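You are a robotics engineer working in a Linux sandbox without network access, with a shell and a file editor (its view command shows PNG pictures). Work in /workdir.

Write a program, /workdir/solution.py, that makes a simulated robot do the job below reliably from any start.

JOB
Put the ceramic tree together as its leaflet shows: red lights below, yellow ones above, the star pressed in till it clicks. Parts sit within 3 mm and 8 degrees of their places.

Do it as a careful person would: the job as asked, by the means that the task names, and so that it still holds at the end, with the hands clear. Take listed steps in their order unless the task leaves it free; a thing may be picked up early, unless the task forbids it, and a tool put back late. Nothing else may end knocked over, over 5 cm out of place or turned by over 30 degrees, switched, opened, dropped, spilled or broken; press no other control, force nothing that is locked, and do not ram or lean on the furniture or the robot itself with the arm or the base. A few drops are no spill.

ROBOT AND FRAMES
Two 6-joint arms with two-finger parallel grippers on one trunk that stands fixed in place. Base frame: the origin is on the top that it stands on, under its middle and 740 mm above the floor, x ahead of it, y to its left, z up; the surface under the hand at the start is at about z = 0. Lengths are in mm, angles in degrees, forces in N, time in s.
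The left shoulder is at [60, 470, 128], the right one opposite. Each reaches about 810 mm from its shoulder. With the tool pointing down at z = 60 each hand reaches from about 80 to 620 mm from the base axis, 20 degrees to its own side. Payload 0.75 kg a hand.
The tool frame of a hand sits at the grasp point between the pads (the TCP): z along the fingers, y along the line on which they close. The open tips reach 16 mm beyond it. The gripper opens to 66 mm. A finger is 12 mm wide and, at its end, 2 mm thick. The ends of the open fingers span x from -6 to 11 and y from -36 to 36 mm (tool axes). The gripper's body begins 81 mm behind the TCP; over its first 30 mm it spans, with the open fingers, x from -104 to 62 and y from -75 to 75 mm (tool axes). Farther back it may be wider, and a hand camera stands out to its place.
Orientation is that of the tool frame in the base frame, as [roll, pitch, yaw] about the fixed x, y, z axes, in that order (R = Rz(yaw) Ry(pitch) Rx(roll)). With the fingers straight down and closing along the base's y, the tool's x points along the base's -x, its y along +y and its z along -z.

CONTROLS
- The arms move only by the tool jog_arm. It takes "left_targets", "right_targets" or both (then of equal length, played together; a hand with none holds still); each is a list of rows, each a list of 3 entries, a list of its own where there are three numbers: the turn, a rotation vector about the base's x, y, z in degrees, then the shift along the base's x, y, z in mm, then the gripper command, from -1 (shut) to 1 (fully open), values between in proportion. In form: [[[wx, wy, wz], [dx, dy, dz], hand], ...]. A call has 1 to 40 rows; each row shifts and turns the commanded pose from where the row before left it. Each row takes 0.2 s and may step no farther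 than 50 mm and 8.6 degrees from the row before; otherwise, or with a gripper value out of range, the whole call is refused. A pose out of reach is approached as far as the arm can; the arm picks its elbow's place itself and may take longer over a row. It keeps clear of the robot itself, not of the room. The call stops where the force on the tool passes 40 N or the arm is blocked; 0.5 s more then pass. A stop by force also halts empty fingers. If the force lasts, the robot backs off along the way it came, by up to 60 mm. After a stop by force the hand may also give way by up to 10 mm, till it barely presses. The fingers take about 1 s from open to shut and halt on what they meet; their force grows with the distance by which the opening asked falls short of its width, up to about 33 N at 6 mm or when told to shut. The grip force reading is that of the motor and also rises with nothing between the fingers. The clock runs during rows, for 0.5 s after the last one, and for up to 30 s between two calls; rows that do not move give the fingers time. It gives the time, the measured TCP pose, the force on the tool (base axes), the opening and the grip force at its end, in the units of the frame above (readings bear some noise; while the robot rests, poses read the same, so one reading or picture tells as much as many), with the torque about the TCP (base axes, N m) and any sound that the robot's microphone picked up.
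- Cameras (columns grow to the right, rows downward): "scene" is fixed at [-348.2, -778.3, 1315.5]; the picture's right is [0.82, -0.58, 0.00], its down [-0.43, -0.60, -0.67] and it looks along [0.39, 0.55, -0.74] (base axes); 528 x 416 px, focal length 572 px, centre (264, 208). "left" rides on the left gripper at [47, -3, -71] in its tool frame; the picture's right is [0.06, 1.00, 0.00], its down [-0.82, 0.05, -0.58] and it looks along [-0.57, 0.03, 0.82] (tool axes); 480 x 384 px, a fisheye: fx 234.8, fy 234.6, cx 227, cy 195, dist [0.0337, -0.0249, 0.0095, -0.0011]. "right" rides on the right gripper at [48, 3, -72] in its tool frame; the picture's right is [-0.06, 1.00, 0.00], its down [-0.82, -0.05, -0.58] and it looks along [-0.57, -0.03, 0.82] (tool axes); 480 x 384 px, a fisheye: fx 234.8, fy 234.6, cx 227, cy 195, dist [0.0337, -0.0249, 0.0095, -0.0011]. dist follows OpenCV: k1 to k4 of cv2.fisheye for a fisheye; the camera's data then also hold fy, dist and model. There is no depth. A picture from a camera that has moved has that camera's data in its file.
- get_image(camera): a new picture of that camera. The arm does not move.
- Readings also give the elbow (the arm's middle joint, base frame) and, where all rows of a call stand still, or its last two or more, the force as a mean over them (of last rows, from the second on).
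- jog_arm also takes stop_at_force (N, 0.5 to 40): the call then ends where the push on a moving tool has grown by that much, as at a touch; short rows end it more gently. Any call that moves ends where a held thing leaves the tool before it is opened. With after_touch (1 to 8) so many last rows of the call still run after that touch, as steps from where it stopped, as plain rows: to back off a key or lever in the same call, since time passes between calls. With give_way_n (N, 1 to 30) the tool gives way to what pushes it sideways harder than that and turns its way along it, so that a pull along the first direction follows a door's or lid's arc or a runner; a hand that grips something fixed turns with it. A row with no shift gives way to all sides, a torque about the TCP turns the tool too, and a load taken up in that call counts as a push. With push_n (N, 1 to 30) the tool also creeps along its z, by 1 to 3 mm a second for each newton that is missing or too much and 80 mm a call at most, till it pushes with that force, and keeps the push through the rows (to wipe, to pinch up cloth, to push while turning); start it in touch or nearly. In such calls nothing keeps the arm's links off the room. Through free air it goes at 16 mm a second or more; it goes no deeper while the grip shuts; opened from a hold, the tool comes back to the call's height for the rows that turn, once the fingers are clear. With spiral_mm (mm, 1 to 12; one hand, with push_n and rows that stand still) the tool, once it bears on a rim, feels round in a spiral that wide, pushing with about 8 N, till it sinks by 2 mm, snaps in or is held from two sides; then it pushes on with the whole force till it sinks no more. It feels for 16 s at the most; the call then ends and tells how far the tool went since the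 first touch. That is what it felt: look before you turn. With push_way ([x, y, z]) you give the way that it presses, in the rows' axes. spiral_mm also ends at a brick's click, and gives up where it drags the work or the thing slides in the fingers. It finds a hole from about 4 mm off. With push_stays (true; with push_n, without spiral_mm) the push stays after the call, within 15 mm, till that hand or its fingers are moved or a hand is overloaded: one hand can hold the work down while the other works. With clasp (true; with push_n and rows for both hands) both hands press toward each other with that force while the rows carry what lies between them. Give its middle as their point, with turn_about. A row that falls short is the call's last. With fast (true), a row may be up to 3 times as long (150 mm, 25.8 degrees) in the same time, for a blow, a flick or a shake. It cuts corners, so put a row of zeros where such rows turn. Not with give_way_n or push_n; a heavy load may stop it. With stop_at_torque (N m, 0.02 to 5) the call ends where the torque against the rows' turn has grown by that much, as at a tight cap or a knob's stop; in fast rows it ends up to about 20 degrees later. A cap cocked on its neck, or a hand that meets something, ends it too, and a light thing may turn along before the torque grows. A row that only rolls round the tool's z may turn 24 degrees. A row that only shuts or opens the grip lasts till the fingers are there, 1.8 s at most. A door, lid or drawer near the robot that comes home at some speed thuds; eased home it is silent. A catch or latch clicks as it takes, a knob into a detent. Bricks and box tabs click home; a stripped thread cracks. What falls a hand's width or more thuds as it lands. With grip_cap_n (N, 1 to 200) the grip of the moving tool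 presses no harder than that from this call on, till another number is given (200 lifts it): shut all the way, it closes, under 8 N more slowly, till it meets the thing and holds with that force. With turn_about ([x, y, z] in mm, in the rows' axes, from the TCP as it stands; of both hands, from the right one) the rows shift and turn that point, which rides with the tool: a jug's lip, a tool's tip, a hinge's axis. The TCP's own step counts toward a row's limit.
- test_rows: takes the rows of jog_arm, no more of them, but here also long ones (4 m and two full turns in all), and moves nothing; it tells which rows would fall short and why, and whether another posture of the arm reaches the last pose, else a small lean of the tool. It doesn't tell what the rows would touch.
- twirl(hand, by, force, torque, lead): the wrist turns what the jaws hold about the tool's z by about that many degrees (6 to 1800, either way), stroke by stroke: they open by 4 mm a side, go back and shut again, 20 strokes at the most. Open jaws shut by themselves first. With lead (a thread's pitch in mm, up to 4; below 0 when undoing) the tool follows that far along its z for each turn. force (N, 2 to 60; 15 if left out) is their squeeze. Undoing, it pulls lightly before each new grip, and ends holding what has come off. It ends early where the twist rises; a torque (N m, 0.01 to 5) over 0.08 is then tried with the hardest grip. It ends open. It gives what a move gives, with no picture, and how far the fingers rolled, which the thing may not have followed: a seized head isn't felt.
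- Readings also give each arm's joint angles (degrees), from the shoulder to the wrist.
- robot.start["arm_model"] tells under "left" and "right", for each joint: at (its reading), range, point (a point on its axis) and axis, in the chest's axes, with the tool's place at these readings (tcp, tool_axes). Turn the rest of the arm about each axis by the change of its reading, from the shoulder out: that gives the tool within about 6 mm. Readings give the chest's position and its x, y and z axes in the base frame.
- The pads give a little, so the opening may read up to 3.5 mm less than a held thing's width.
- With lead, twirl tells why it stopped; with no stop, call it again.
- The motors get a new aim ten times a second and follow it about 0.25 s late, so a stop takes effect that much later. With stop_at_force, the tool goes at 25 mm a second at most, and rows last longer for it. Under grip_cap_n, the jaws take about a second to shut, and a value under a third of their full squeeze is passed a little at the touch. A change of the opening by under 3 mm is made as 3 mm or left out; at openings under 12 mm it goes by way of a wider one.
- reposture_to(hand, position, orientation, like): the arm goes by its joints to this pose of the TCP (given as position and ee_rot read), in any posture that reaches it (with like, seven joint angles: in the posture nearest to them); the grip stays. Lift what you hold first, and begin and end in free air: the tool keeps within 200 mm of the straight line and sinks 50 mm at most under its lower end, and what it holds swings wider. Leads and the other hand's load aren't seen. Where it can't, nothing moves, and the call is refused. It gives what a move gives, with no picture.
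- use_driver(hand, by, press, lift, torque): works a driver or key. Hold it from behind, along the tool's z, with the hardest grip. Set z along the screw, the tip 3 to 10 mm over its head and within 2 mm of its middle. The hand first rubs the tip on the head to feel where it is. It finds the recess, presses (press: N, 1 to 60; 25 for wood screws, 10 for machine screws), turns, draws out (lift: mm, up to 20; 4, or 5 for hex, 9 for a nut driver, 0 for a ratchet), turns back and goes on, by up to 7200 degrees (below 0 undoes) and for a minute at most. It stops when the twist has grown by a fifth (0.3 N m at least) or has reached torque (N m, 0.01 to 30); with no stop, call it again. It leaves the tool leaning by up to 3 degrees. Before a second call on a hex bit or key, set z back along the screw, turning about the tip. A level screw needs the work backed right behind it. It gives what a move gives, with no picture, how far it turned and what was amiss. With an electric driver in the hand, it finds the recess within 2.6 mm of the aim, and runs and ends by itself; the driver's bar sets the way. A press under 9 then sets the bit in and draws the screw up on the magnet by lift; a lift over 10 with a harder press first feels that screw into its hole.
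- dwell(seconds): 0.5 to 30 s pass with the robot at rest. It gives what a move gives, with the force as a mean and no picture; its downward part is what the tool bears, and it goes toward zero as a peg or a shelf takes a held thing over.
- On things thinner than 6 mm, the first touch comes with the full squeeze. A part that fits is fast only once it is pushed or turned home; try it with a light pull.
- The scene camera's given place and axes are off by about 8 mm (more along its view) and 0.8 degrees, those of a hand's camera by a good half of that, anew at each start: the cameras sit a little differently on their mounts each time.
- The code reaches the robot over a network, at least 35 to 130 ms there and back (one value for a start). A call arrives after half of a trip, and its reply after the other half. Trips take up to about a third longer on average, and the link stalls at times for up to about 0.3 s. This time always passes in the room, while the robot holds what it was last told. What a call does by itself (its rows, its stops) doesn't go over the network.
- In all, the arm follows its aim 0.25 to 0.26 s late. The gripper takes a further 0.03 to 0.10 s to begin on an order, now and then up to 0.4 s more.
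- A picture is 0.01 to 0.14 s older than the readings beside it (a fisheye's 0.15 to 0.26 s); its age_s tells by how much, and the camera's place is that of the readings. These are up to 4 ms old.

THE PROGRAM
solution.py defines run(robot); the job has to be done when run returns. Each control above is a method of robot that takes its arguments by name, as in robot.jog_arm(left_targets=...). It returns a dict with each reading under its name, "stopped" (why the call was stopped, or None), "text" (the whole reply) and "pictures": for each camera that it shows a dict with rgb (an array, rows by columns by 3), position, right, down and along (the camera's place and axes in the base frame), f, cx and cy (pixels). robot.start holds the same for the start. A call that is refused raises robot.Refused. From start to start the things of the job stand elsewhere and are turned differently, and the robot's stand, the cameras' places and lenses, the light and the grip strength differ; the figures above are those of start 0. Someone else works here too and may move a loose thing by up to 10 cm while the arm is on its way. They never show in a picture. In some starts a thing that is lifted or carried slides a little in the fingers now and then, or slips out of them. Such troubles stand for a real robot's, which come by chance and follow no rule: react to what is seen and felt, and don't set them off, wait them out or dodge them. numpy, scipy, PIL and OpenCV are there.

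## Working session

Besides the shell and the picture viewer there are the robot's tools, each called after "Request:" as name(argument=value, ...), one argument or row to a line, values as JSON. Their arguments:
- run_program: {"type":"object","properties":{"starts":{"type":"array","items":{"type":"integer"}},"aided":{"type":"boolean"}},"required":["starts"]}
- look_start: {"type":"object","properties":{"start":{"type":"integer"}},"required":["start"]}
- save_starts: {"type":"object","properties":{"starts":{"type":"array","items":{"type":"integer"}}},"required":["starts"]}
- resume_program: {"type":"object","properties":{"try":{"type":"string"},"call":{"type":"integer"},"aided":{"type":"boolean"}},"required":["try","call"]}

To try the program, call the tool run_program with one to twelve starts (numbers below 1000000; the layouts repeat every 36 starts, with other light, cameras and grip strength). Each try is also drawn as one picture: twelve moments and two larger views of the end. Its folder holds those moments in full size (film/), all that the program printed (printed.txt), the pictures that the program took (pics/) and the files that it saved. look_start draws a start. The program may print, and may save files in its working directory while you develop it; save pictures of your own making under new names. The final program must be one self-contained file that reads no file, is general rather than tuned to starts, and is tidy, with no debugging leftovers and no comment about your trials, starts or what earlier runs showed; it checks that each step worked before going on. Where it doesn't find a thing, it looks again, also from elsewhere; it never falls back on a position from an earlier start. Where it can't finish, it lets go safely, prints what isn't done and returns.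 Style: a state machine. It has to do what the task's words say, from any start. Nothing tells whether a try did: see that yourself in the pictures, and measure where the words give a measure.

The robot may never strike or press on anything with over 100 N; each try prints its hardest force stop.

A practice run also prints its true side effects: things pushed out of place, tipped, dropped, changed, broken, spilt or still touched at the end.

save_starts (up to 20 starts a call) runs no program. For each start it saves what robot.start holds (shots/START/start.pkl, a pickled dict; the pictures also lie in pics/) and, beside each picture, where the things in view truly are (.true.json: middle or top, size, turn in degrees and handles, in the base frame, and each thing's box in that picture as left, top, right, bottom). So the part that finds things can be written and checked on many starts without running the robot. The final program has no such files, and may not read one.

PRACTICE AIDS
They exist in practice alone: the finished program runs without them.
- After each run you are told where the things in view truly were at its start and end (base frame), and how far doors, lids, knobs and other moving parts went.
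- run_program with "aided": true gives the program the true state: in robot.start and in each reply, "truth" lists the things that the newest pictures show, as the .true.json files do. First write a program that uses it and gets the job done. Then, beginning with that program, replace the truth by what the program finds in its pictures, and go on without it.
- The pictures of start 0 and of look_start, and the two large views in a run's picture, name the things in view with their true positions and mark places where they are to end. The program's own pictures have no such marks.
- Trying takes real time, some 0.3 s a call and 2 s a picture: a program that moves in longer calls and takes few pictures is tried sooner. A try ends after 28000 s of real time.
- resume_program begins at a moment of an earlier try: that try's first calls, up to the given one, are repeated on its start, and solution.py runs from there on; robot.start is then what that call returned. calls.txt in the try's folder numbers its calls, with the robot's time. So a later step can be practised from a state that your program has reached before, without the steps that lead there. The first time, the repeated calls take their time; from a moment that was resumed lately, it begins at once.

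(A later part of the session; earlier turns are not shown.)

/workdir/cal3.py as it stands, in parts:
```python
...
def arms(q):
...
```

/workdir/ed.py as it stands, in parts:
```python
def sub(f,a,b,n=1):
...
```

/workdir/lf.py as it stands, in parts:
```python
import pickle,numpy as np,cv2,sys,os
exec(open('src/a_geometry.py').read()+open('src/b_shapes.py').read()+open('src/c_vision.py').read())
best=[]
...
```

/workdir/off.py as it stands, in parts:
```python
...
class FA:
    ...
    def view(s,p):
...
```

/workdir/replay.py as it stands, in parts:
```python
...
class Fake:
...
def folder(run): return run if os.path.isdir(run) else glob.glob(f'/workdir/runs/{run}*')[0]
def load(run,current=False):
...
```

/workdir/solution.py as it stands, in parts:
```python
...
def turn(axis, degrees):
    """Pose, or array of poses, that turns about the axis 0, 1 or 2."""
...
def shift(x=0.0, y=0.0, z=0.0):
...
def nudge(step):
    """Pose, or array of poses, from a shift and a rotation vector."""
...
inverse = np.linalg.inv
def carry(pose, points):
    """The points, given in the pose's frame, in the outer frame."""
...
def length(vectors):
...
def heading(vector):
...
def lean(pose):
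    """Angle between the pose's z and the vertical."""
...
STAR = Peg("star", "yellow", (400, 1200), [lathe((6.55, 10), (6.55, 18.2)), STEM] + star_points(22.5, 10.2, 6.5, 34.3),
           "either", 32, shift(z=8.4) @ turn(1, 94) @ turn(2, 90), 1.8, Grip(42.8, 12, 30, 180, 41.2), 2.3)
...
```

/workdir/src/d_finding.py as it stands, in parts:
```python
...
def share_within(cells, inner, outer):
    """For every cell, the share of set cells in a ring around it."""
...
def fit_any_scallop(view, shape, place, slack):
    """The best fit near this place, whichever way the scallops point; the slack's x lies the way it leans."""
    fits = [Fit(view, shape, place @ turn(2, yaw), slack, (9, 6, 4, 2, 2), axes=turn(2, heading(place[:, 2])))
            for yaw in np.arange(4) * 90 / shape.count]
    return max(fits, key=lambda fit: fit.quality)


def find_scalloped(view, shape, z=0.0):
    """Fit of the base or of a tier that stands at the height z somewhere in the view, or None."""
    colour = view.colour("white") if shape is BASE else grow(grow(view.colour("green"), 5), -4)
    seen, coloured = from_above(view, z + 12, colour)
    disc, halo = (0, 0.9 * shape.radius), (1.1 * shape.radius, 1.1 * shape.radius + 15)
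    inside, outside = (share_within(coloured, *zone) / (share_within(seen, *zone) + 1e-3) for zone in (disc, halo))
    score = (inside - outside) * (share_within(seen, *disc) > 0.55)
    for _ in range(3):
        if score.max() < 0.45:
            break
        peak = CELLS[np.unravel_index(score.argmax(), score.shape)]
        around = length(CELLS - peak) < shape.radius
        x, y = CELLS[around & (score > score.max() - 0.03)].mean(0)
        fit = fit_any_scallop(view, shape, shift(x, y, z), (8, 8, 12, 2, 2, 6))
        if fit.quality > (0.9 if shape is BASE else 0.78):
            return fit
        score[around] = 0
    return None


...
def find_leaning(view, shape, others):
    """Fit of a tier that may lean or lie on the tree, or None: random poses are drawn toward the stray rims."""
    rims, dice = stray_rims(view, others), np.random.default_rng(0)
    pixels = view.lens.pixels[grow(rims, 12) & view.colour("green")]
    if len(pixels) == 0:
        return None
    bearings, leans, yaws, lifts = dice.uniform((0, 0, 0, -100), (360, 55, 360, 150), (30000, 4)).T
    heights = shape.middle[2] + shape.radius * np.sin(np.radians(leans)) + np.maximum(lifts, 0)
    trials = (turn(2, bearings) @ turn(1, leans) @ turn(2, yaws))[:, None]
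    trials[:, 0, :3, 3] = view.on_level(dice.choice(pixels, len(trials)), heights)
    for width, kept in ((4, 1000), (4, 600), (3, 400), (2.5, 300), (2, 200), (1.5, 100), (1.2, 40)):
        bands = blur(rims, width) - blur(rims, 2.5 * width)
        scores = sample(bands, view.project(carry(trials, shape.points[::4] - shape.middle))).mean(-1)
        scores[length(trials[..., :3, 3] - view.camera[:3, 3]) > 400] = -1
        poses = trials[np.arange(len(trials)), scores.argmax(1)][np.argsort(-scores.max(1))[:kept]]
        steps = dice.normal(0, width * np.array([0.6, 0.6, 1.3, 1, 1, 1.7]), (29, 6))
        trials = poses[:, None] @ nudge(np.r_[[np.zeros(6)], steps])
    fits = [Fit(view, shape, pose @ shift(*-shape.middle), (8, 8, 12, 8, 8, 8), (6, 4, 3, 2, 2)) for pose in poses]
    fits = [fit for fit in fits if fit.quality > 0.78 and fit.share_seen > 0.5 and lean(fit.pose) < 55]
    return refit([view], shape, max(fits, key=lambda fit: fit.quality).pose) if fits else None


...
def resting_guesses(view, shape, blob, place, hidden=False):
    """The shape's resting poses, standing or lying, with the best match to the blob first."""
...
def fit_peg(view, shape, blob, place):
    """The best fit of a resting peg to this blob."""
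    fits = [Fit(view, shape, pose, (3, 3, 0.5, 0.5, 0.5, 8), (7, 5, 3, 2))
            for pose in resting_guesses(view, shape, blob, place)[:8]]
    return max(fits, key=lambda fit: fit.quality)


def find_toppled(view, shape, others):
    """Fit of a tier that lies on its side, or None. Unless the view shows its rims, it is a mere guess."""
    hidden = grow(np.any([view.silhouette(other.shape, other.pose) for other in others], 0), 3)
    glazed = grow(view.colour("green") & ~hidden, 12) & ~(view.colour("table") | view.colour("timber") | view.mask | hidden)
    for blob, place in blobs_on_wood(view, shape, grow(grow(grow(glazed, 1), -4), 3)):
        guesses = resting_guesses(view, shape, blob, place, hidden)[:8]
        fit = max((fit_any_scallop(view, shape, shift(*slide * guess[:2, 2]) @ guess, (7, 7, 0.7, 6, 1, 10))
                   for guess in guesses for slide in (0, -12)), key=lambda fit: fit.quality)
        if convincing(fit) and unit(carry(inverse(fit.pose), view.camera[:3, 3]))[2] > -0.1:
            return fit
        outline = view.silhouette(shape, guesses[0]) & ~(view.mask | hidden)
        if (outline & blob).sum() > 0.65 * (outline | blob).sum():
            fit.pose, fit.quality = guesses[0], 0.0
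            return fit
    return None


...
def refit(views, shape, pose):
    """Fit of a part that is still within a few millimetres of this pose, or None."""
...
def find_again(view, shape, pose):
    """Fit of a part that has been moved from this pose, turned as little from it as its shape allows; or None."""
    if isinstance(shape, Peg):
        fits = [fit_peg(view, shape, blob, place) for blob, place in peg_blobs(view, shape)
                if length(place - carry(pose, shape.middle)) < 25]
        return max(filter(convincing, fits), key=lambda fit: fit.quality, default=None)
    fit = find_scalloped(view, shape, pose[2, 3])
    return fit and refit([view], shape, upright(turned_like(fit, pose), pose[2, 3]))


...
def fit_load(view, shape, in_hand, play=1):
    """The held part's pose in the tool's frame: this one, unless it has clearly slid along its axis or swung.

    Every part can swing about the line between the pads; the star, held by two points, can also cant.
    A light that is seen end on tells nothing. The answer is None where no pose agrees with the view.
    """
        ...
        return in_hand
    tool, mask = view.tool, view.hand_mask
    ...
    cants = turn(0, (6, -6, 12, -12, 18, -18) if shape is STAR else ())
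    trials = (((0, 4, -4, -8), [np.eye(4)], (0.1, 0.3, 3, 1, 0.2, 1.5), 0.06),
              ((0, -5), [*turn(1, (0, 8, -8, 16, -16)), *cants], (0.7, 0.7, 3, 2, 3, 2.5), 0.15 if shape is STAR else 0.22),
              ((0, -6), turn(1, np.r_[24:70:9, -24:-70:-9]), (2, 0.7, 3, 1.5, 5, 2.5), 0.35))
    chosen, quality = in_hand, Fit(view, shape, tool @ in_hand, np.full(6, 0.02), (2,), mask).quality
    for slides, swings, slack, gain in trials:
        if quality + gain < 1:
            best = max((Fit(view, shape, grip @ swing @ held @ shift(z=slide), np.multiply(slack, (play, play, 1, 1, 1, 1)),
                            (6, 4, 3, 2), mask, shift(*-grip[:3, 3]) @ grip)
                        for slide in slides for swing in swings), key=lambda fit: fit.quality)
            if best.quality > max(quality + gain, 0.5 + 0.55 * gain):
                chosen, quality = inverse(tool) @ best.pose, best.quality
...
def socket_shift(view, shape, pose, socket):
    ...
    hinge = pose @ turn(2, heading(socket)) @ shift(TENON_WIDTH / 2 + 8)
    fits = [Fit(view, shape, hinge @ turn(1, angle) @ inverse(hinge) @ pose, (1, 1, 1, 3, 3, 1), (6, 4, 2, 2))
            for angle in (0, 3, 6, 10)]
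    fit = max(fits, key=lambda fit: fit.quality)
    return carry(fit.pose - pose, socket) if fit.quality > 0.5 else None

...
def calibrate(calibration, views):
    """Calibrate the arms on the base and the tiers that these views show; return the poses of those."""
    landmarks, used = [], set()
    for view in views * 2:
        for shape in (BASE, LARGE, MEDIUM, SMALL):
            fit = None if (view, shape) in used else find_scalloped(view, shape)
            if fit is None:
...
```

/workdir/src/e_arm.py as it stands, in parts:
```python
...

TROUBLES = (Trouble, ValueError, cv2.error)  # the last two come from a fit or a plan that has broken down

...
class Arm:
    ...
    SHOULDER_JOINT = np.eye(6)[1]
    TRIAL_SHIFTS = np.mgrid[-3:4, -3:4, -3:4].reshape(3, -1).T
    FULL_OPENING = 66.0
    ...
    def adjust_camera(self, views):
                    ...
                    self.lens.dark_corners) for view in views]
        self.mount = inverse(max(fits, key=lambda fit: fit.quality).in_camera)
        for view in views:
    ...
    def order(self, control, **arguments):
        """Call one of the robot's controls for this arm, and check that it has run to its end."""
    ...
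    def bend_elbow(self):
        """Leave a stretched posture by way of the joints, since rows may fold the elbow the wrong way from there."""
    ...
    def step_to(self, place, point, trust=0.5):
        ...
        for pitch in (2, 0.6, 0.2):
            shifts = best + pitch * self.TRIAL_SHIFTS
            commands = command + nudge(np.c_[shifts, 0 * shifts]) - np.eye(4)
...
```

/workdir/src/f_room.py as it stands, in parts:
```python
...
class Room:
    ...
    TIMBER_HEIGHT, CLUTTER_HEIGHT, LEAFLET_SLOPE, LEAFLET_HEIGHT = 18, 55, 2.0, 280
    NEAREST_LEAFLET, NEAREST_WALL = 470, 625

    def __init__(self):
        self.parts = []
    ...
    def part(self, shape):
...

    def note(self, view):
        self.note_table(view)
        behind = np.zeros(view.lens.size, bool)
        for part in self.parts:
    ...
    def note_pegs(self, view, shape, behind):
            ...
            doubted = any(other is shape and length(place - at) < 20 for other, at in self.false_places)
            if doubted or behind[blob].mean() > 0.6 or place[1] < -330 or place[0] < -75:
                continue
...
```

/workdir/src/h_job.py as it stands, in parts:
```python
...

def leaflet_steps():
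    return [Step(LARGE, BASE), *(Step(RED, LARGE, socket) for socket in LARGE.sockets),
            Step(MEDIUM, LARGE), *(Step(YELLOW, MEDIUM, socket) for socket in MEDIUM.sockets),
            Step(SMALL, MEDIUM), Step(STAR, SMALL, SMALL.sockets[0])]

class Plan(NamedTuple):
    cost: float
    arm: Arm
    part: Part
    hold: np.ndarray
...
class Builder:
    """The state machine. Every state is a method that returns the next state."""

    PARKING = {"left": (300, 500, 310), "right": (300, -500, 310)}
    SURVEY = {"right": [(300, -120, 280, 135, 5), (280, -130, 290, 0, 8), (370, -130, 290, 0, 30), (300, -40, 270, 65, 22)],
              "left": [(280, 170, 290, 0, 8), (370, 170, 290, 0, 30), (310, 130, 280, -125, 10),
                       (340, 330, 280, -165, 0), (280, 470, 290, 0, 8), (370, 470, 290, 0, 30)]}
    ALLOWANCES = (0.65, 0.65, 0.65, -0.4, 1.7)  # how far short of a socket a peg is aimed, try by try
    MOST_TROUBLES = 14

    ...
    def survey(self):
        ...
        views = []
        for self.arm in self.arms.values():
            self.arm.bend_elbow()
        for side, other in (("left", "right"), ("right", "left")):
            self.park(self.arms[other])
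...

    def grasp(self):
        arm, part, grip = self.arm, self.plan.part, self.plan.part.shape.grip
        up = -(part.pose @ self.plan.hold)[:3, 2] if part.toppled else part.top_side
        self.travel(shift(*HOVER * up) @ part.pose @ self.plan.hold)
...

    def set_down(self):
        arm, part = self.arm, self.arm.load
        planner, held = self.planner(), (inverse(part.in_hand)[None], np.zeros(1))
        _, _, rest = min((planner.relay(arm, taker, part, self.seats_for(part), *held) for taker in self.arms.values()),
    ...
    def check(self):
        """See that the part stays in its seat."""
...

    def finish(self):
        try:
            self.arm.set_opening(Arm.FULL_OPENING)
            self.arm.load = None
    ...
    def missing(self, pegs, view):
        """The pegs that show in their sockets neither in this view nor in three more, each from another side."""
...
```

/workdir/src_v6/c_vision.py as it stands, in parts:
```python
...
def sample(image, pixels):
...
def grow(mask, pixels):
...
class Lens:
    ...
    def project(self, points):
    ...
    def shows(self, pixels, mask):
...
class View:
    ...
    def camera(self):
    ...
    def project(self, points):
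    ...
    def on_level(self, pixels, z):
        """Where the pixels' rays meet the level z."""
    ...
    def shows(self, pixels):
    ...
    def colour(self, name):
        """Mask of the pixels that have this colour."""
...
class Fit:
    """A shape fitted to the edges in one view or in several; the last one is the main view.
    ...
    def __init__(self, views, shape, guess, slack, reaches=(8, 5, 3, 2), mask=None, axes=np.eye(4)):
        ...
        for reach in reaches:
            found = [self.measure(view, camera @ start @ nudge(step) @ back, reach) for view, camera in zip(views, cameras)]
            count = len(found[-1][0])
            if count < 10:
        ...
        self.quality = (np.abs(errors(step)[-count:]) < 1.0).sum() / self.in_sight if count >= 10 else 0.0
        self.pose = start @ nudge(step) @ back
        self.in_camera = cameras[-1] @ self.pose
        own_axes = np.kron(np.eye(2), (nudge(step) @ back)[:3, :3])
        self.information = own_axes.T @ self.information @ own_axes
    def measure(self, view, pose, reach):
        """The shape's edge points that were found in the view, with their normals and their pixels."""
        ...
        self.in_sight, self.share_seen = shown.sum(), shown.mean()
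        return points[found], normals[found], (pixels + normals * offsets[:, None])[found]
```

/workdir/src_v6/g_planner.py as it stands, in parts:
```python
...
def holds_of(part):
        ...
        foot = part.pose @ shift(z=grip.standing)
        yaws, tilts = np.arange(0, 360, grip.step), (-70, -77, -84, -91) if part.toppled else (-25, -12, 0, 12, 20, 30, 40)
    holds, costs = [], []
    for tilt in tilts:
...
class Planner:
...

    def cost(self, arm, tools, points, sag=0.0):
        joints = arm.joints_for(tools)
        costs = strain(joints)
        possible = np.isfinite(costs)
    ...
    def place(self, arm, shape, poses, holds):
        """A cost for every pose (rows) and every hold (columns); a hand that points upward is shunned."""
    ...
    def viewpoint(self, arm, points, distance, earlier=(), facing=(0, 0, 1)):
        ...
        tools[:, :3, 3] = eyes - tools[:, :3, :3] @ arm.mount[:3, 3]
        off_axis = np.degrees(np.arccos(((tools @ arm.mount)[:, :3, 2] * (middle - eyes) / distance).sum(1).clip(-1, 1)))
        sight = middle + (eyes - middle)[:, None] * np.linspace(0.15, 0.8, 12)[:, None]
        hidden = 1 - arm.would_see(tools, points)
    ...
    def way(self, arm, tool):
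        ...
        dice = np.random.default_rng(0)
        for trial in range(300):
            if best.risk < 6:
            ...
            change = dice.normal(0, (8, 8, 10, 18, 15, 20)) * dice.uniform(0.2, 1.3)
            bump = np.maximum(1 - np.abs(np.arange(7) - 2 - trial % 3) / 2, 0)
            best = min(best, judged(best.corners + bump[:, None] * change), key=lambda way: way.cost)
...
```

View /workdir/tmp/a.png

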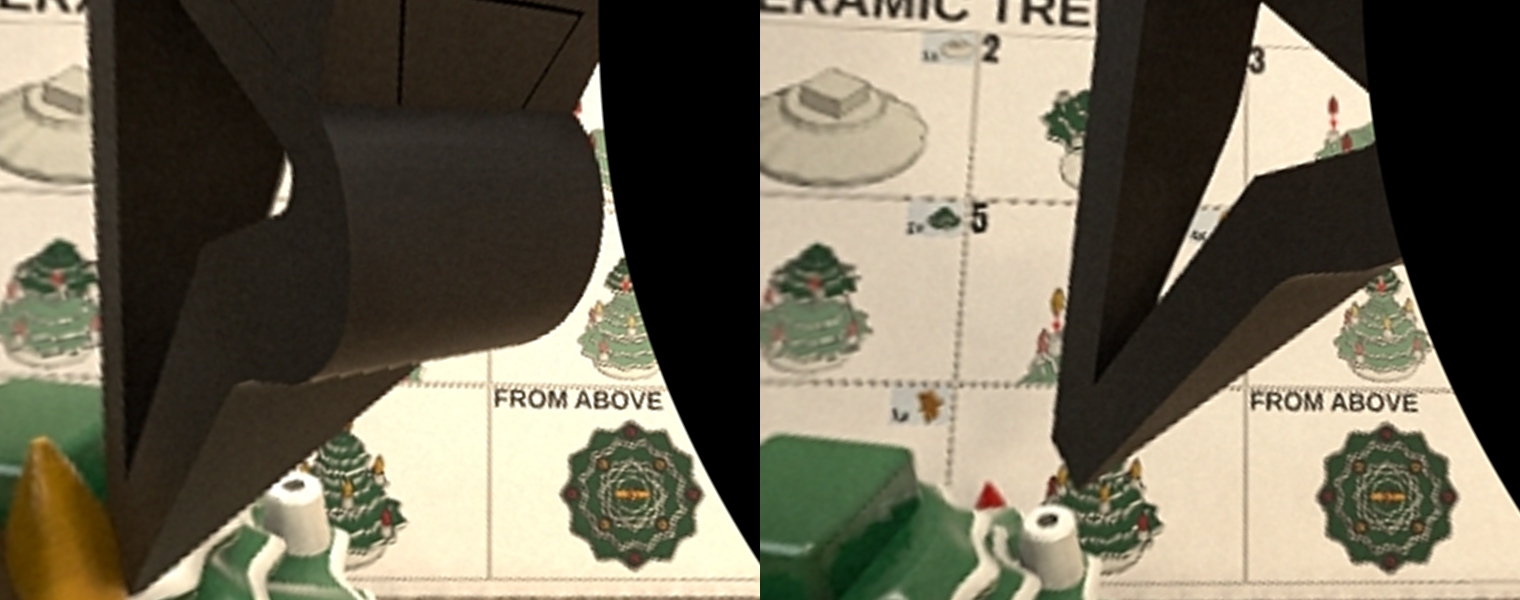

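```bash
cd /workdir && cp -r src src_v7 && cat ed.py && cat > tidy1.py <<'E'
from ed import sub
sub('c_vision.py','''            found = [self.measure(view, camera @ start @ nudge(step) @ back, reach) for view, camera in zip(views, cameras)]
''','''            pose = start @ nudge(step) @ back
            found = [self.measure(view, camera @ pose, reach) for view, camera in zip(views, cameras)]
''')
sub('d_finding.py','''    disc, halo = (0, 0.9 * shape.radius), (1.1 * shape.radius, 1.1 * shape.radius + 15)
    inside, outside = (share_within(coloured, *zone) / (share_within(seen, *zone) + 1e-3) for zone in (disc, halo))
    score = (inside - outside) * (share_within(seen, *disc) > 0.55)
''','''    body, halo = (0, 0.9 * shape.radius), (1.1 * shape.radius, 1.1 * shape.radius + 15)
    inside, outside = (share_within(coloured, *zone) / (share_within(seen, *zone) + 1e-3) for zone in (body, halo))
    score = (inside - outside) * (share_within(seen, *body) > 0.55)
''')
sub('d_finding.py','''    trials = (turn(2, bearings) @ turn(1, leans) @ turn(2, yaws))[:, None]
    trials[:, 0, :3, 3] = view.on_level(dice.choice(pixels, len(trials)), heights)
''','''    guesses = (turn(2, bearings) @ turn(1, leans) @ turn(2, yaws))[:, None]
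    guesses[:, 0, :3, 3] = view.on_level(dice.choice(pixels, len(guesses)), heights)
''')
sub('d_finding.py','''        scores = sample(bands, view.project(carry(trials, shape.points[::4] - shape.middle))).mean(-1)
        scores[length(trials[..., :3, 3] - view.camera[:3, 3]) > 400] = -1
        poses = trials[np.arange(len(trials)), scores.argmax(1)][np.argsort(-scores.max(1))[:kept]]
''','''        scores = sample(bands, view.project(carry(guesses, shape.points[::4] - shape.middle))).mean(-1)
        scores[length(guesses[..., :3, 3] - view.camera[:3, 3]) > 400] = -1
        poses = guesses[np.arange(len(guesses)), scores.argmax(1)][np.argsort(-scores.max(1))[:kept]]
''')
sub('d_finding.py','''        trials = poses[:, None] @ nudge''','''        guesses = poses[:, None] @ nudge''')
sub('d_finding.py','''    glazed = grow(view.colour("green") & ~hidden, 12) & ~(view.colour("table") | view.colour("timber") | view.mask | hidden)
''','''    background = view.colour("table") | view.colour("timber") | view.mask | hidden
    glazed = grow(view.colour("green") & ~hidden, 12) & ~background
''')
sub('d_finding.py','''    trials = (((0, 4, -4, -8), [np.eye(4)], (0.1, 0.3, 3, 1, 0.2, 1.5), 0.06),
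              ((0, -5), [*turn(1, (0, 8, -8, 16, -16)), *cants], (0.7, 0.7, 3, 2, 3, 2.5), 0.15 if shape is STAR else 0.22),
              ((0, -6), turn(1, np.r_[24:70:9, -24:-70:-9]), (2, 0.7, 3, 1.5, 5, 2.5), 0.35))
    chosen, quality = in_hand, Fit(view, shape, tool @ in_hand, np.full(6, 0.02), (2,), mask).quality
    for slides, swings, slack, gain in trials:
        if quality + gain < 1:
            best = max((Fit(view, shape, grip @ swing @ held @ shift(z=slide), np.multiply(slack, (play, play, 1, 1, 1, 1)),
                            (6, 4, 3, 2), mask, shift(*-grip[:3, 3]) @ grip)
                        for slide in slides for swing in swings), key=lambda fit: fit.quality)
''','''    slight, wide = [*turn(1, (0, 8, -8, 16, -16)), *cants], turn(1, np.r_[24:70:9, -24:-70:-9])
    changes = (((0, 4, -4, -8), [np.eye(4)], (0.1, 0.3, 3, 1, 0.2, 1.5), 0.06),
               ((0, -5), slight, (0.7, 0.7, 3, 2, 3, 2.5), 0.15 if shape is STAR else 0.22),
               ((0, -6), wide, (2, 0.7, 3, 1.5, 5, 2.5), 0.35))
    chosen, quality = in_hand, Fit(view, shape, tool @ in_hand, np.full(6, 0.02), (2,), mask).quality
    for slides, swings, slack, gain in changes:
        if quality + gain < 1:
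            slack, axes = np.multiply(slack, (play, play, 1, 1, 1, 1)), shift(*-grip[:3, 3]) @ grip
            best = best_of(Fit(view, shape, grip @ swing @ held @ shift(z=slide), slack, (6, 4, 3, 2), mask, axes)
                           for slide in slides for swing in swings)
''')
sub('c_vision.py','''        return points[found], normals[found], (pixels + normals * offsets[:, None])[found]
''','''        return points[found], normals[found], (pixels + normals * offsets[:, None])[found]


def best_of(fits):
    return max(fits, key=lambda fit: fit.quality, default=None)
''')
sub('d_finding.py','''    fits = [Fit(view, shape, place @ turn(2, yaw), slack, (9, 6, 4, 2, 2), axes=turn(2, heading(place[:, 2])))
            for yaw in np.arange(4) * 90 / shape.count]
    return max(fits, key=lambda fit: fit.quality)
''','''    return best_of(Fit(view, shape, place @ turn(2, yaw), slack, (9, 6, 4, 2, 2), axes=turn(2, heading(place[:, 2])))
                   for yaw in np.arange(4) * 90 / shape.count)
''')
sub('d_finding.py','''    fits = [fit for fit in fits if fit.quality > 0.78 and fit.share_seen > 0.5 and lean(fit.pose) < 55]
    return refit([view], shape, max(fits, key=lambda fit: fit.quality).pose) if fits else None
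''','''    best = best_of(fit for fit in fits if fit.quality > 0.78 and fit.share_seen > 0.5 and lean(fit.pose) < 55)
    return best and refit([view], shape, best.pose)
''')
sub('d_finding.py','''    fits = [Fit(view, shape, pose, (3, 3, 0.5, 0.5, 0.5, 8), (7, 5, 3, 2))
            for pose in resting_guesses(view, shape, blob, place)[:8]]
    return max(fits, key=lambda fit: fit.quality)
''','''    return best_of(Fit(view, shape, pose, (3, 3, 0.5, 0.5, 0.5, 8), (7, 5, 3, 2))
                   for pose in resting_guesses(view, shape, blob, place)[:8])
''')
sub('d_finding.py','''        fit = max((fit_any_scallop(view, shape, shift(*slide * guess[:2, 2]) @ guess, (7, 7, 0.7, 6, 1, 10))
                   for guess in guesses for slide in (0, -12)), key=lambda fit: fit.quality)
''','''        fit = best_of(fit_any_scallop(view, shape, shift(*slide * guess[:2, 2]) @ guess, (7, 7, 0.7, 6, 1, 10))
                      for guess in guesses for slide in (0, -12))
''')
sub('d_finding.py','''        return max(filter(convincing, fits), key=lambda fit: fit.quality, default=None)
''','''        return best_of(filter(convincing, fits))
''')
sub('d_finding.py','''    fits = [Fit(view, shape, hinge @ turn(1, angle) @ inverse(hinge) @ pose, (1, 1, 1, 3, 3, 1), (6, 4, 2, 2))
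            for angle in (0, 3, 6, 10)]
    fit = max(fits, key=lambda fit: fit.quality)
''','''    fit = best_of(Fit(view, shape, hinge @ turn(1, angle) @ inverse(hinge) @ pose, (1, 1, 1, 3, 3, 1), (6, 4, 2, 2))
                  for angle in (0, 3, 6, 10))
''')
sub('d_finding.py','''    """Calibrate the arms on the base and the tiers that these views show; return the poses of those."""
''','''    """Calibrate the arms on the base and the tiers that these views show; return the poses of those.

    The views are gone through twice, since the calibrated arms find parts that were missed at first.
    """
''')
sub('e_arm.py','''inverse(max(fits, key=lambda fit: fit.quality).in_camera)''','''inverse(best_of(fits).in_camera)''')
sub('e_arm.py','''TROUBLES = (Trouble, ValueError, cv2.error)  # the last two come from a fit or a plan that has broken down''',
'''TROUBLES = (Trouble, ValueError, LookupError, cv2.error)  # all but the first: a fit or a plan has broken down''')
sub('e_arm.py','''    TRIAL_SHIFTS = np''','''    NEIGHBOURS = np''')
sub('e_arm.py','''self.TRIAL_SHIFTS''','''self.NEIGHBOURS''')
sub('f_room.py','''    NEAREST_LEAFLET, NEAREST_WALL = 470, 625
''','''    NEAREST_LEAFLET, NEAREST_WALL = 470, 625
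    NEAR_RIGHT_CORNER = (-75, -330)  # of the work area; behind it is the table's edge, right of it another kit
''')
sub('f_room.py','''place[1] < -330 or place[0] < -75:''','''(place[:2] < self.NEAR_RIGHT_CORNER).any():''')
sub('f_room.py','''    def note(self, view):
''','''    def note(self, view):
        """Take note of the bare table and of the loose pegs that the view shows."""
''')
sub('g_planner.py','''        yaws, tilts = np.arange(0, 360, grip.step), (-70, -77, -84, -91) if part.toppled else (-25, -12, 0, 12, 20, 30, 40)
''','''        yaws = np.arange(0, 360, grip.step)
        tilts = (-70, -77, -84, -91) if part.toppled else (-25, -12, 0, 12, 20, 30, 40)
''')
sub('g_planner.py','''        off_axis = np.degrees(np.arccos(((tools @ arm.mount)[:, :3, 2] * (middle - eyes) / distance).sum(1).clip(-1, 1)))
''','''        looking = (tools @ arm.mount)[:, :3, 2]
        off_axis = np.degrees(np.arccos((looking * (middle - eyes) / distance).sum(1).clip(-1, 1)))
''')
sub('g_planner.py','''        for trial in range(300):''','''        for count in range(300):''')
sub('g_planner.py','''- 2 - trial % 3)''','''- 2 - count % 3)''')
sub('g_planner.py','''    def cost(self, arm, tools, points, sag=0.0):
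''','''    def cost(self, arm, tools, points, sag=0.0):
        """A cost for each tool pose; it is infinite where the arm cannot take it."""
''')
sub('h_job.py','''    SURVEY = {"right": [(300, -120, 280, 135, 5), (280, -130, 290, 0, 8), (370, -130, 290, 0, 30), (300, -40, 270, 65, 22)],
              "left": [(280, 170, 290, 0, 8), (370, 170, 290, 0, 30), (310, 130, 280, -125, 10),
                       (340, 330, 280, -165, 0), (280, 470, 290, 0, 8), (370, 470, 290, 0, 30)]}
    ALLOWANCES = (0.65, 0.65, 0.65, -0.4, 1.7)  # how far short of a socket a peg is aimed, try by try
''','''    SURVEY = {  # places, yaws and tilts of the hands, from which their cameras cover the table
        "right": [(300, -120, 280, 135, 5), (280, -130, 290, 0, 8), (370, -130, 290, 0, 30), (300, -40, 270, 65, 22)],
        "left": [(280, 170, 290, 0, 8), (370, 170, 290, 0, 30), (310, 130, 280, -125, 10),
                 (340, 330, 280, -165, 0), (280, 470, 290, 0, 8), (370, 470, 290, 0, 30)]}
    ALLOWANCES = (0.65, 0.65, 0.65, -0.4, 1.7)  # how far short of a socket a peg is aimed, by its misses so far
''')
sub('h_job.py','''class Plan(NamedTuple):
''','''class Plan(NamedTuple):
    """Which arm takes which part by which hold, and whether it gets to the tree without a stop on the table."""

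''')
sub('h_job.py','''    """The state machine. Every state is a method that returns the next state."""
''','''    """The state machine. Every state is a method that returns the next state.

    After `survey`, each part goes through choose, inspect, grasp, deliver, stack or insert, and check.
    `set_down` is a stop on the table for a new hold, and `search` looks for a part that is missing.
    `review` comes before each further tier and after `press`. Any trouble leads to `recover`.
    """
''')
sub('h_job.py','''        for self.arm in self.arms.values():
            self.arm.bend_elbow()
''','''        for arm in self.arms.values():
            self.arm = arm
            arm.bend_elbow()
''')
sub('h_job.py','''    def grasp(self):
''','''    def grasp(self):
        """Take the part, checking its place from above, the width of the grip and how it hangs in the fingers."""
''')
sub('h_job.py','''    def set_down(self):
''','''    def set_down(self):
        """Rest the held part on a free spot from which either hand can take it by a better hold."""
''')
sub('h_job.py','''    def finish(self):
''','''    def finish(self):
        """Take the hand clear, and tell what is not done."""
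''')
sub('h_job.py','''def leaflet_steps():
''','''def leaflet_steps():
    """The steps in the leaflet's order."""
''')
E
python3 tidy1.py && cat > fin.sh <<'E'
#!/bin/bash
# fin.sh: the clean build
cd /workdir; cat src/[a-h]_*.py | grep -v 'NOTES\.' > solution.py; python3 -m py_compile solution.py
E
chmod +x fin.sh && ./fin.sh && wc -l solution.py && awk 'length>120{print FNR": "length}' solution.py; grep -n -i -E 'notes|truth|open\(|pickle|debug|trial|start [0-9]' solution.py; python3 -m pyflakes solution.py 2>&1 | head
```

```text
def sub(f,a,b,n=1):
    s=open('/workdir/src/'+f).read(); assert s.count(a)>=1,(f,a)
    if n==1: assert s.count(a)==1,(f,a,s.count(a))
    open('/workdir/src/'+f,'w').write(s.replace(a,b))
def span(f,a,b,new):
    s=open('/workdir/src/'+f).read(); i=s.index(a); j=s.index(b,i) if b else len(s); open('/workdir/src/'+f,'w').write(s[:i]+new+s[j:])
2051 solution.py
python3.13: No module named pyflakes
```

```bash
cd /workdir && python3 - <<'E'
import ast,re,collections,builtins
src=open('solution.py').read(); tree=ast.parse(src)
loads=collections.Counter()
for n in ast.walk(tree):
    if isinstance(n,ast.Name) and isinstance(n.ctx,ast.Load): loads[n.id]+=1
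    if isinstance(n,ast.Attribute) and isinstance(n.ctx,ast.Load): loads[n.attr]+=1
defs=set()
for n in ast.walk(tree):
    if isinstance(n,(ast.FunctionDef,ast.ClassDef)): defs.add(n.name)
    if isinstance(n,ast.Name) and isinstance(n.ctx,ast.Store): defs.add(n.id)
    if isinstance(n,ast.Attribute) and isinstance(n.ctx,ast.Store): defs.add(n.attr)
    if isinstance(n,ast.arg): defs.add(n.arg)
    if isinstance(n,ast.alias): defs.add(n.asname or n.name)
print('unused',sorted(d for d in defs if not loads[d]))
print('undefined',sorted({n.id for n in ast.walk(tree) if isinstance(n,ast.Name) and n.id not in defs and not hasattr(builtins,n.id)}))
for f in ast.walk(tree):
    if isinstance(f,ast.FunctionDef):
        st={n.id for n in ast.walk(f) if isinstance(n,ast.Name) and isinstance(n.ctx,ast.Store)}|{a.arg for a in f.args.args}
        ld={n.id for n in ast.walk(f) if isinstance(n,ast.Name) and isinstance(n.ctx,ast.Load)}
        if st-ld-{'_','self'}: print(f.name,st-ld-{'_','self'})
E
cat replay.py
```

```text
unused ['_', '__init__']
undefined ['refusal', 'trouble']
edges {'eye'}
"""replay a recorded run offline: ns,b,rob=load(run); rob.hook(name,kw,reply)"""
import pickle,cv2,numpy as np,sys,os,glob
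from montage import montage
np.set_printoptions(precision=2,suppress=True,linewidth=200)
class End(Exception): pass
class Fake:
    class Refused(Exception): pass
    def __init__(s,run):
        s.start,s.log=pickle.load(open(run+'/rec.pkl','rb')); s.i=0; s.truth=None; s.stop=10**9
    def __getattr__(s,name):
        def call(**kw):
            if s.i>=min(len(s.log),s.stop): raise End()
            n,k,r=s.log[s.i]; s.i+=1
            if n!=name: print('diverged at',s.i,n,name); raise End()
            if isinstance(r,str): raise s.Refused(r)
            r=dict(r)
            if r.get('pictures'): r['pictures']={c:dict(p,rgb=cv2.imdecode(p['rgb'],1)) for c,p in r['pictures'].items()}; s.truth=r.get('truth')
            return r
        return call
def folder(run): return run if os.path.isdir(run) else glob.glob(f'/workdir/runs/{run}*')[0]
def load(run,current=False):
    run=folder(run); ns={}
    src=''.join(open(f).read() for f in sorted(glob.glob('/workdir/src/[a-h]_*.py'))) if current else open(run+'/sol.py' if os.path.exists(run+'/sol.py') else run+'/solution.py').read()
    exec(src,ns); rob=Fake(run); b=ns.get('Dev',ns['Builder'])(rob); return ns,b,rob
def play(b):
    try: b.run()
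    except End: pass
def record_views(run):
    """every look with the builder's state"""
    ns,b,rob=load(run); V=[]; old=b.look
    def look(*a,**k):
        load=b.arm.load; before=load and load.in_hand
        v=old(*a,**k); v.call=rob.i; v.truth=rob.truth; v.step=b.step; v.load=load and load.shape; v.before=before; v.in_hand=load and load.in_hand
        v.parts=[(p.shape,p.pose.copy(),p.mounted) for p in b.room.parts if p.in_hand is None]; v.by=sys._getframe(1).f_code.co_name; V.append(v); return v
    b.look=look; play(b); return ns,b,rob,V
def canvas(v,s=2): return cv2.resize(np.ascontiguousarray(np.clip(v.rgb,0,255).astype(np.uint8)[...,::-1]),None,fx=s,fy=s,interpolation=cv2.INTER_CUBIC)
def dots(im,uv,s=2,col=(255,0,255),r=1):
    for u in np.asarray(uv).reshape(-1,2):
        if np.all(np.abs(u)<2000): cv2.circle(im,tuple(np.round(((u+.5)*s-.5)*8).astype(int).tolist()),int(r*8),col,-1,cv2.LINE_AA,3)
def outline(ns,v,im,shape,pose,s,col=(255,0,255)):
    P,_=shape.edges((np.linalg.inv(pose)@v.camera)[:3,3]); dots(im,v.project(ns['carry'](pose,P)),s,col)
def show(ns,v,s=3,r=70,c=None,marks=True):
    im=canvas(v,s)
    if v.load and marks: outline(ns,v,im,v.load,v.arm.tool_at(v.joints)@v.in_hand,s,(255,255,0))
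    if marks:
        for sh,p,m in v.parts:
            if np.linalg.norm(p[:3,3]-v.camera[:3,3])<330 and (sh is v.step.carrier or not hasattr(sh,'rims') or sh is v.step.shape): outline(ns,v,im,sh,p,s)
    if r:
        c=np.clip((227,205) if c is None else c,r,[480-r,384-r]).astype(int); im=im[(c[1]-r)*s:(c[1]+r)*s,(c[0]-r)*s:(c[0]+r)*s]
    return np.ascontiguousarray(im)
```

```bash
cd /workdir && export OMP_NUM_THREADS=1 OPENBLAS_NUM_THREADS=1 && cat > eq.py <<'E'
import sys,numpy as np
from replay import *
def flat(x):
    if isinstance(x,dict): return [v for k in sorted(x) for v in flat(x[k])]
    if isinstance(x,(list,tuple)): return [v for y in x for v in flat(y)]
    return [x] if not isinstance(x,str) else [float(len(x))]
class Cmp(Fake):
    worst=0;bad=0
    def __getattr__(s,name):
        c=Fake.__getattr__(s,name)
        def call(**kw):
            a,b=flat(kw),flat(s.log[s.i][1]) if s.i<len(s.log) else []
            d=np.abs(np.subtract(a,b)).max() if len(a)==len(b) else 99
            Cmp.worst=max(Cmp.worst,d); Cmp.bad+=d>0.11
            return c(**kw)
        return call
ns={}; exec(open('solution.py').read(),ns); rob=Cmp(folder(sys.argv[1]))
try: ns['run'](rob)
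except End: print('End')
print(sys.argv[1],rob.i,len(rob.log),'worst',Cmp.worst,'bad',Cmp.bad)
E
(timeout 560 python3 eq.py 037_start136 > tmp/o1.txt 2>&1 &  timeout 560 python3 eq.py 037_start141 > tmp/o2.txt 2>&1; wait); cat tmp/o1.txt tmp/o2.txt | cut -c1-200
```

```text
large tier: the left arm stopped: stopped in row 5 (left hand): the held thing left the tool; the commanded pose is now the measured one
the large tier has slipped out of the fingers
red light: the stem missed the socket
diverged at 241 get_image jog_arm
End
037_start136 241 559 worst 99 bad 72
star: the stem missed the socket
star: the stem missed the socket
The tree is put together.
037_start141 593 593 worst 99 bad 109
```

```bash
cd /workdir && export OMP_NUM_THREADS=1 OPENBLAS_NUM_THREADS=1 && cat src_v7/[a-h]_*.py | grep -v 'NOTES\.' > tmp/old.py && cat > eq2.py <<'E'
import sys,numpy as np,pickle
from replay import *
calls=[]
class Cmp(Fake):
    def __getattr__(s,name):
        c=Fake.__getattr__(s,name)
        def call(**kw):
            calls.append((name,kw)); return c(**kw)
        return call
ns={}; exec(open(sys.argv[2]).read(),ns); rob=Cmp(folder(sys.argv[1]))
try: ns['run'](rob)
except End: print('End')
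pickle.dump(calls,open(sys.argv[3],'wb'))
same=[c[1]==l[1] for c,l in zip(calls,rob.log)]
print(sys.argv[1:3],rob.i,len(rob.log),'first difference from the record',same.index(False) if False in same else None, 'count',same.count(False))
E
for r in 037_start136 037_start141; do (timeout 280 python3 eq2.py $r tmp/old.py tmp/c1.pkl > tmp/o1.txt 2>&1 &  timeout 280 python3 eq2.py $r solution.py tmp/c2.pkl > tmp/o2.txt 2>&1; wait); tail -qn1 tmp/o1.txt tmp/o2.txt | cut -c1-200; python3 -c "
import pickle
a,b=[pickle.load(open(f'tmp/c{i}.pkl','rb')) for i in (1,2)]
print('old == tidied:',a==b,len(a),len(b))"; done
```

```text
['037_start136', 'tmp/old.py'] 559 559 first difference from the record None count 0
['037_start136', 'solution.py'] 241 559 first difference from the record 25 count 102
old == tidied: False 559 241
['037_start141', 'tmp/old.py'] 593 593 first difference from the record None count 0
['037_start141', 'solution.py'] 593 593 first difference from the record 45 count 188
old == tidied: False 593 593
```

```bash
cd /workdir && export OMP_NUM_THREADS=1 OPENBLAS_NUM_THREADS=1 && python3 - <<'E'
import pickle,numpy as np
a,b=[pickle.load(open(f'tmp/c{i}.pkl','rb')) for i in (1,2)]
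n=0
for i,(x,y) in enumerate(zip(a,b)):
    if x!=y:
        k=list(x[1])[0]; u,v=[np.array([r[0]+r[1]+[r[2]] for r in z[1][k]]) for z in (x,y)]
        print(i,u.shape,v.shape,np.abs(u.sum(0)-v.sum(0)).round(2)); n+=1
        if n>6: break
from ed import sub
sub('c_vision.py','''            pose = start @ nudge(step) @ back
            found = [self.measure(view, camera @ pose, reach) for view, camera in zip(views, cameras)]
''','''            found = [self.measure(view, camera @ start @ nudge(step) @ back, reach)
                     for view, camera in zip(views, cameras)]
''')
E
./fin.sh; (timeout 280 python3 eq2.py 037_start136 solution.py tmp/c1.pkl > tmp/o1.txt 2>&1 &  timeout 280 python3 eq2.py 037_start141 solution.py tmp/c2.pkl > tmp/o2.txt 2>&1; wait); tail -qn1 tmp/o1.txt tmp/o2.txt | cut -c1-200
```

```text
45 (16, 7) (16, 7) [0. 0. 0. 0. 0. 0. 0.]
69 (2, 7) (2, 7) [0.1 0.  1.8 1.7 0.3 0.1 0. ]
71 (2, 7) (2, 7) [0.2 0.1 1.4 0.2 0.  0.2 0. ]
72 (2, 7) (2, 7) [0.  0.  0.  1.5 0.  0.2 0. ]
73 (2, 7) (2, 7) [0.  0.  0.  1.8 0.2 0.4 0. ]
74 (2, 7) (2, 7) [0.  0.  0.  0.4 0.5 0.  0. ]
75 (2, 7) (2, 7) [0.  0.  0.  1.1 0.1 0.9 0. ]
['037_start136', 'solution.py'] 559 559 first difference from the record None count 0
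['037_start141', 'solution.py'] 593 593 first difference from the record None count 0
```

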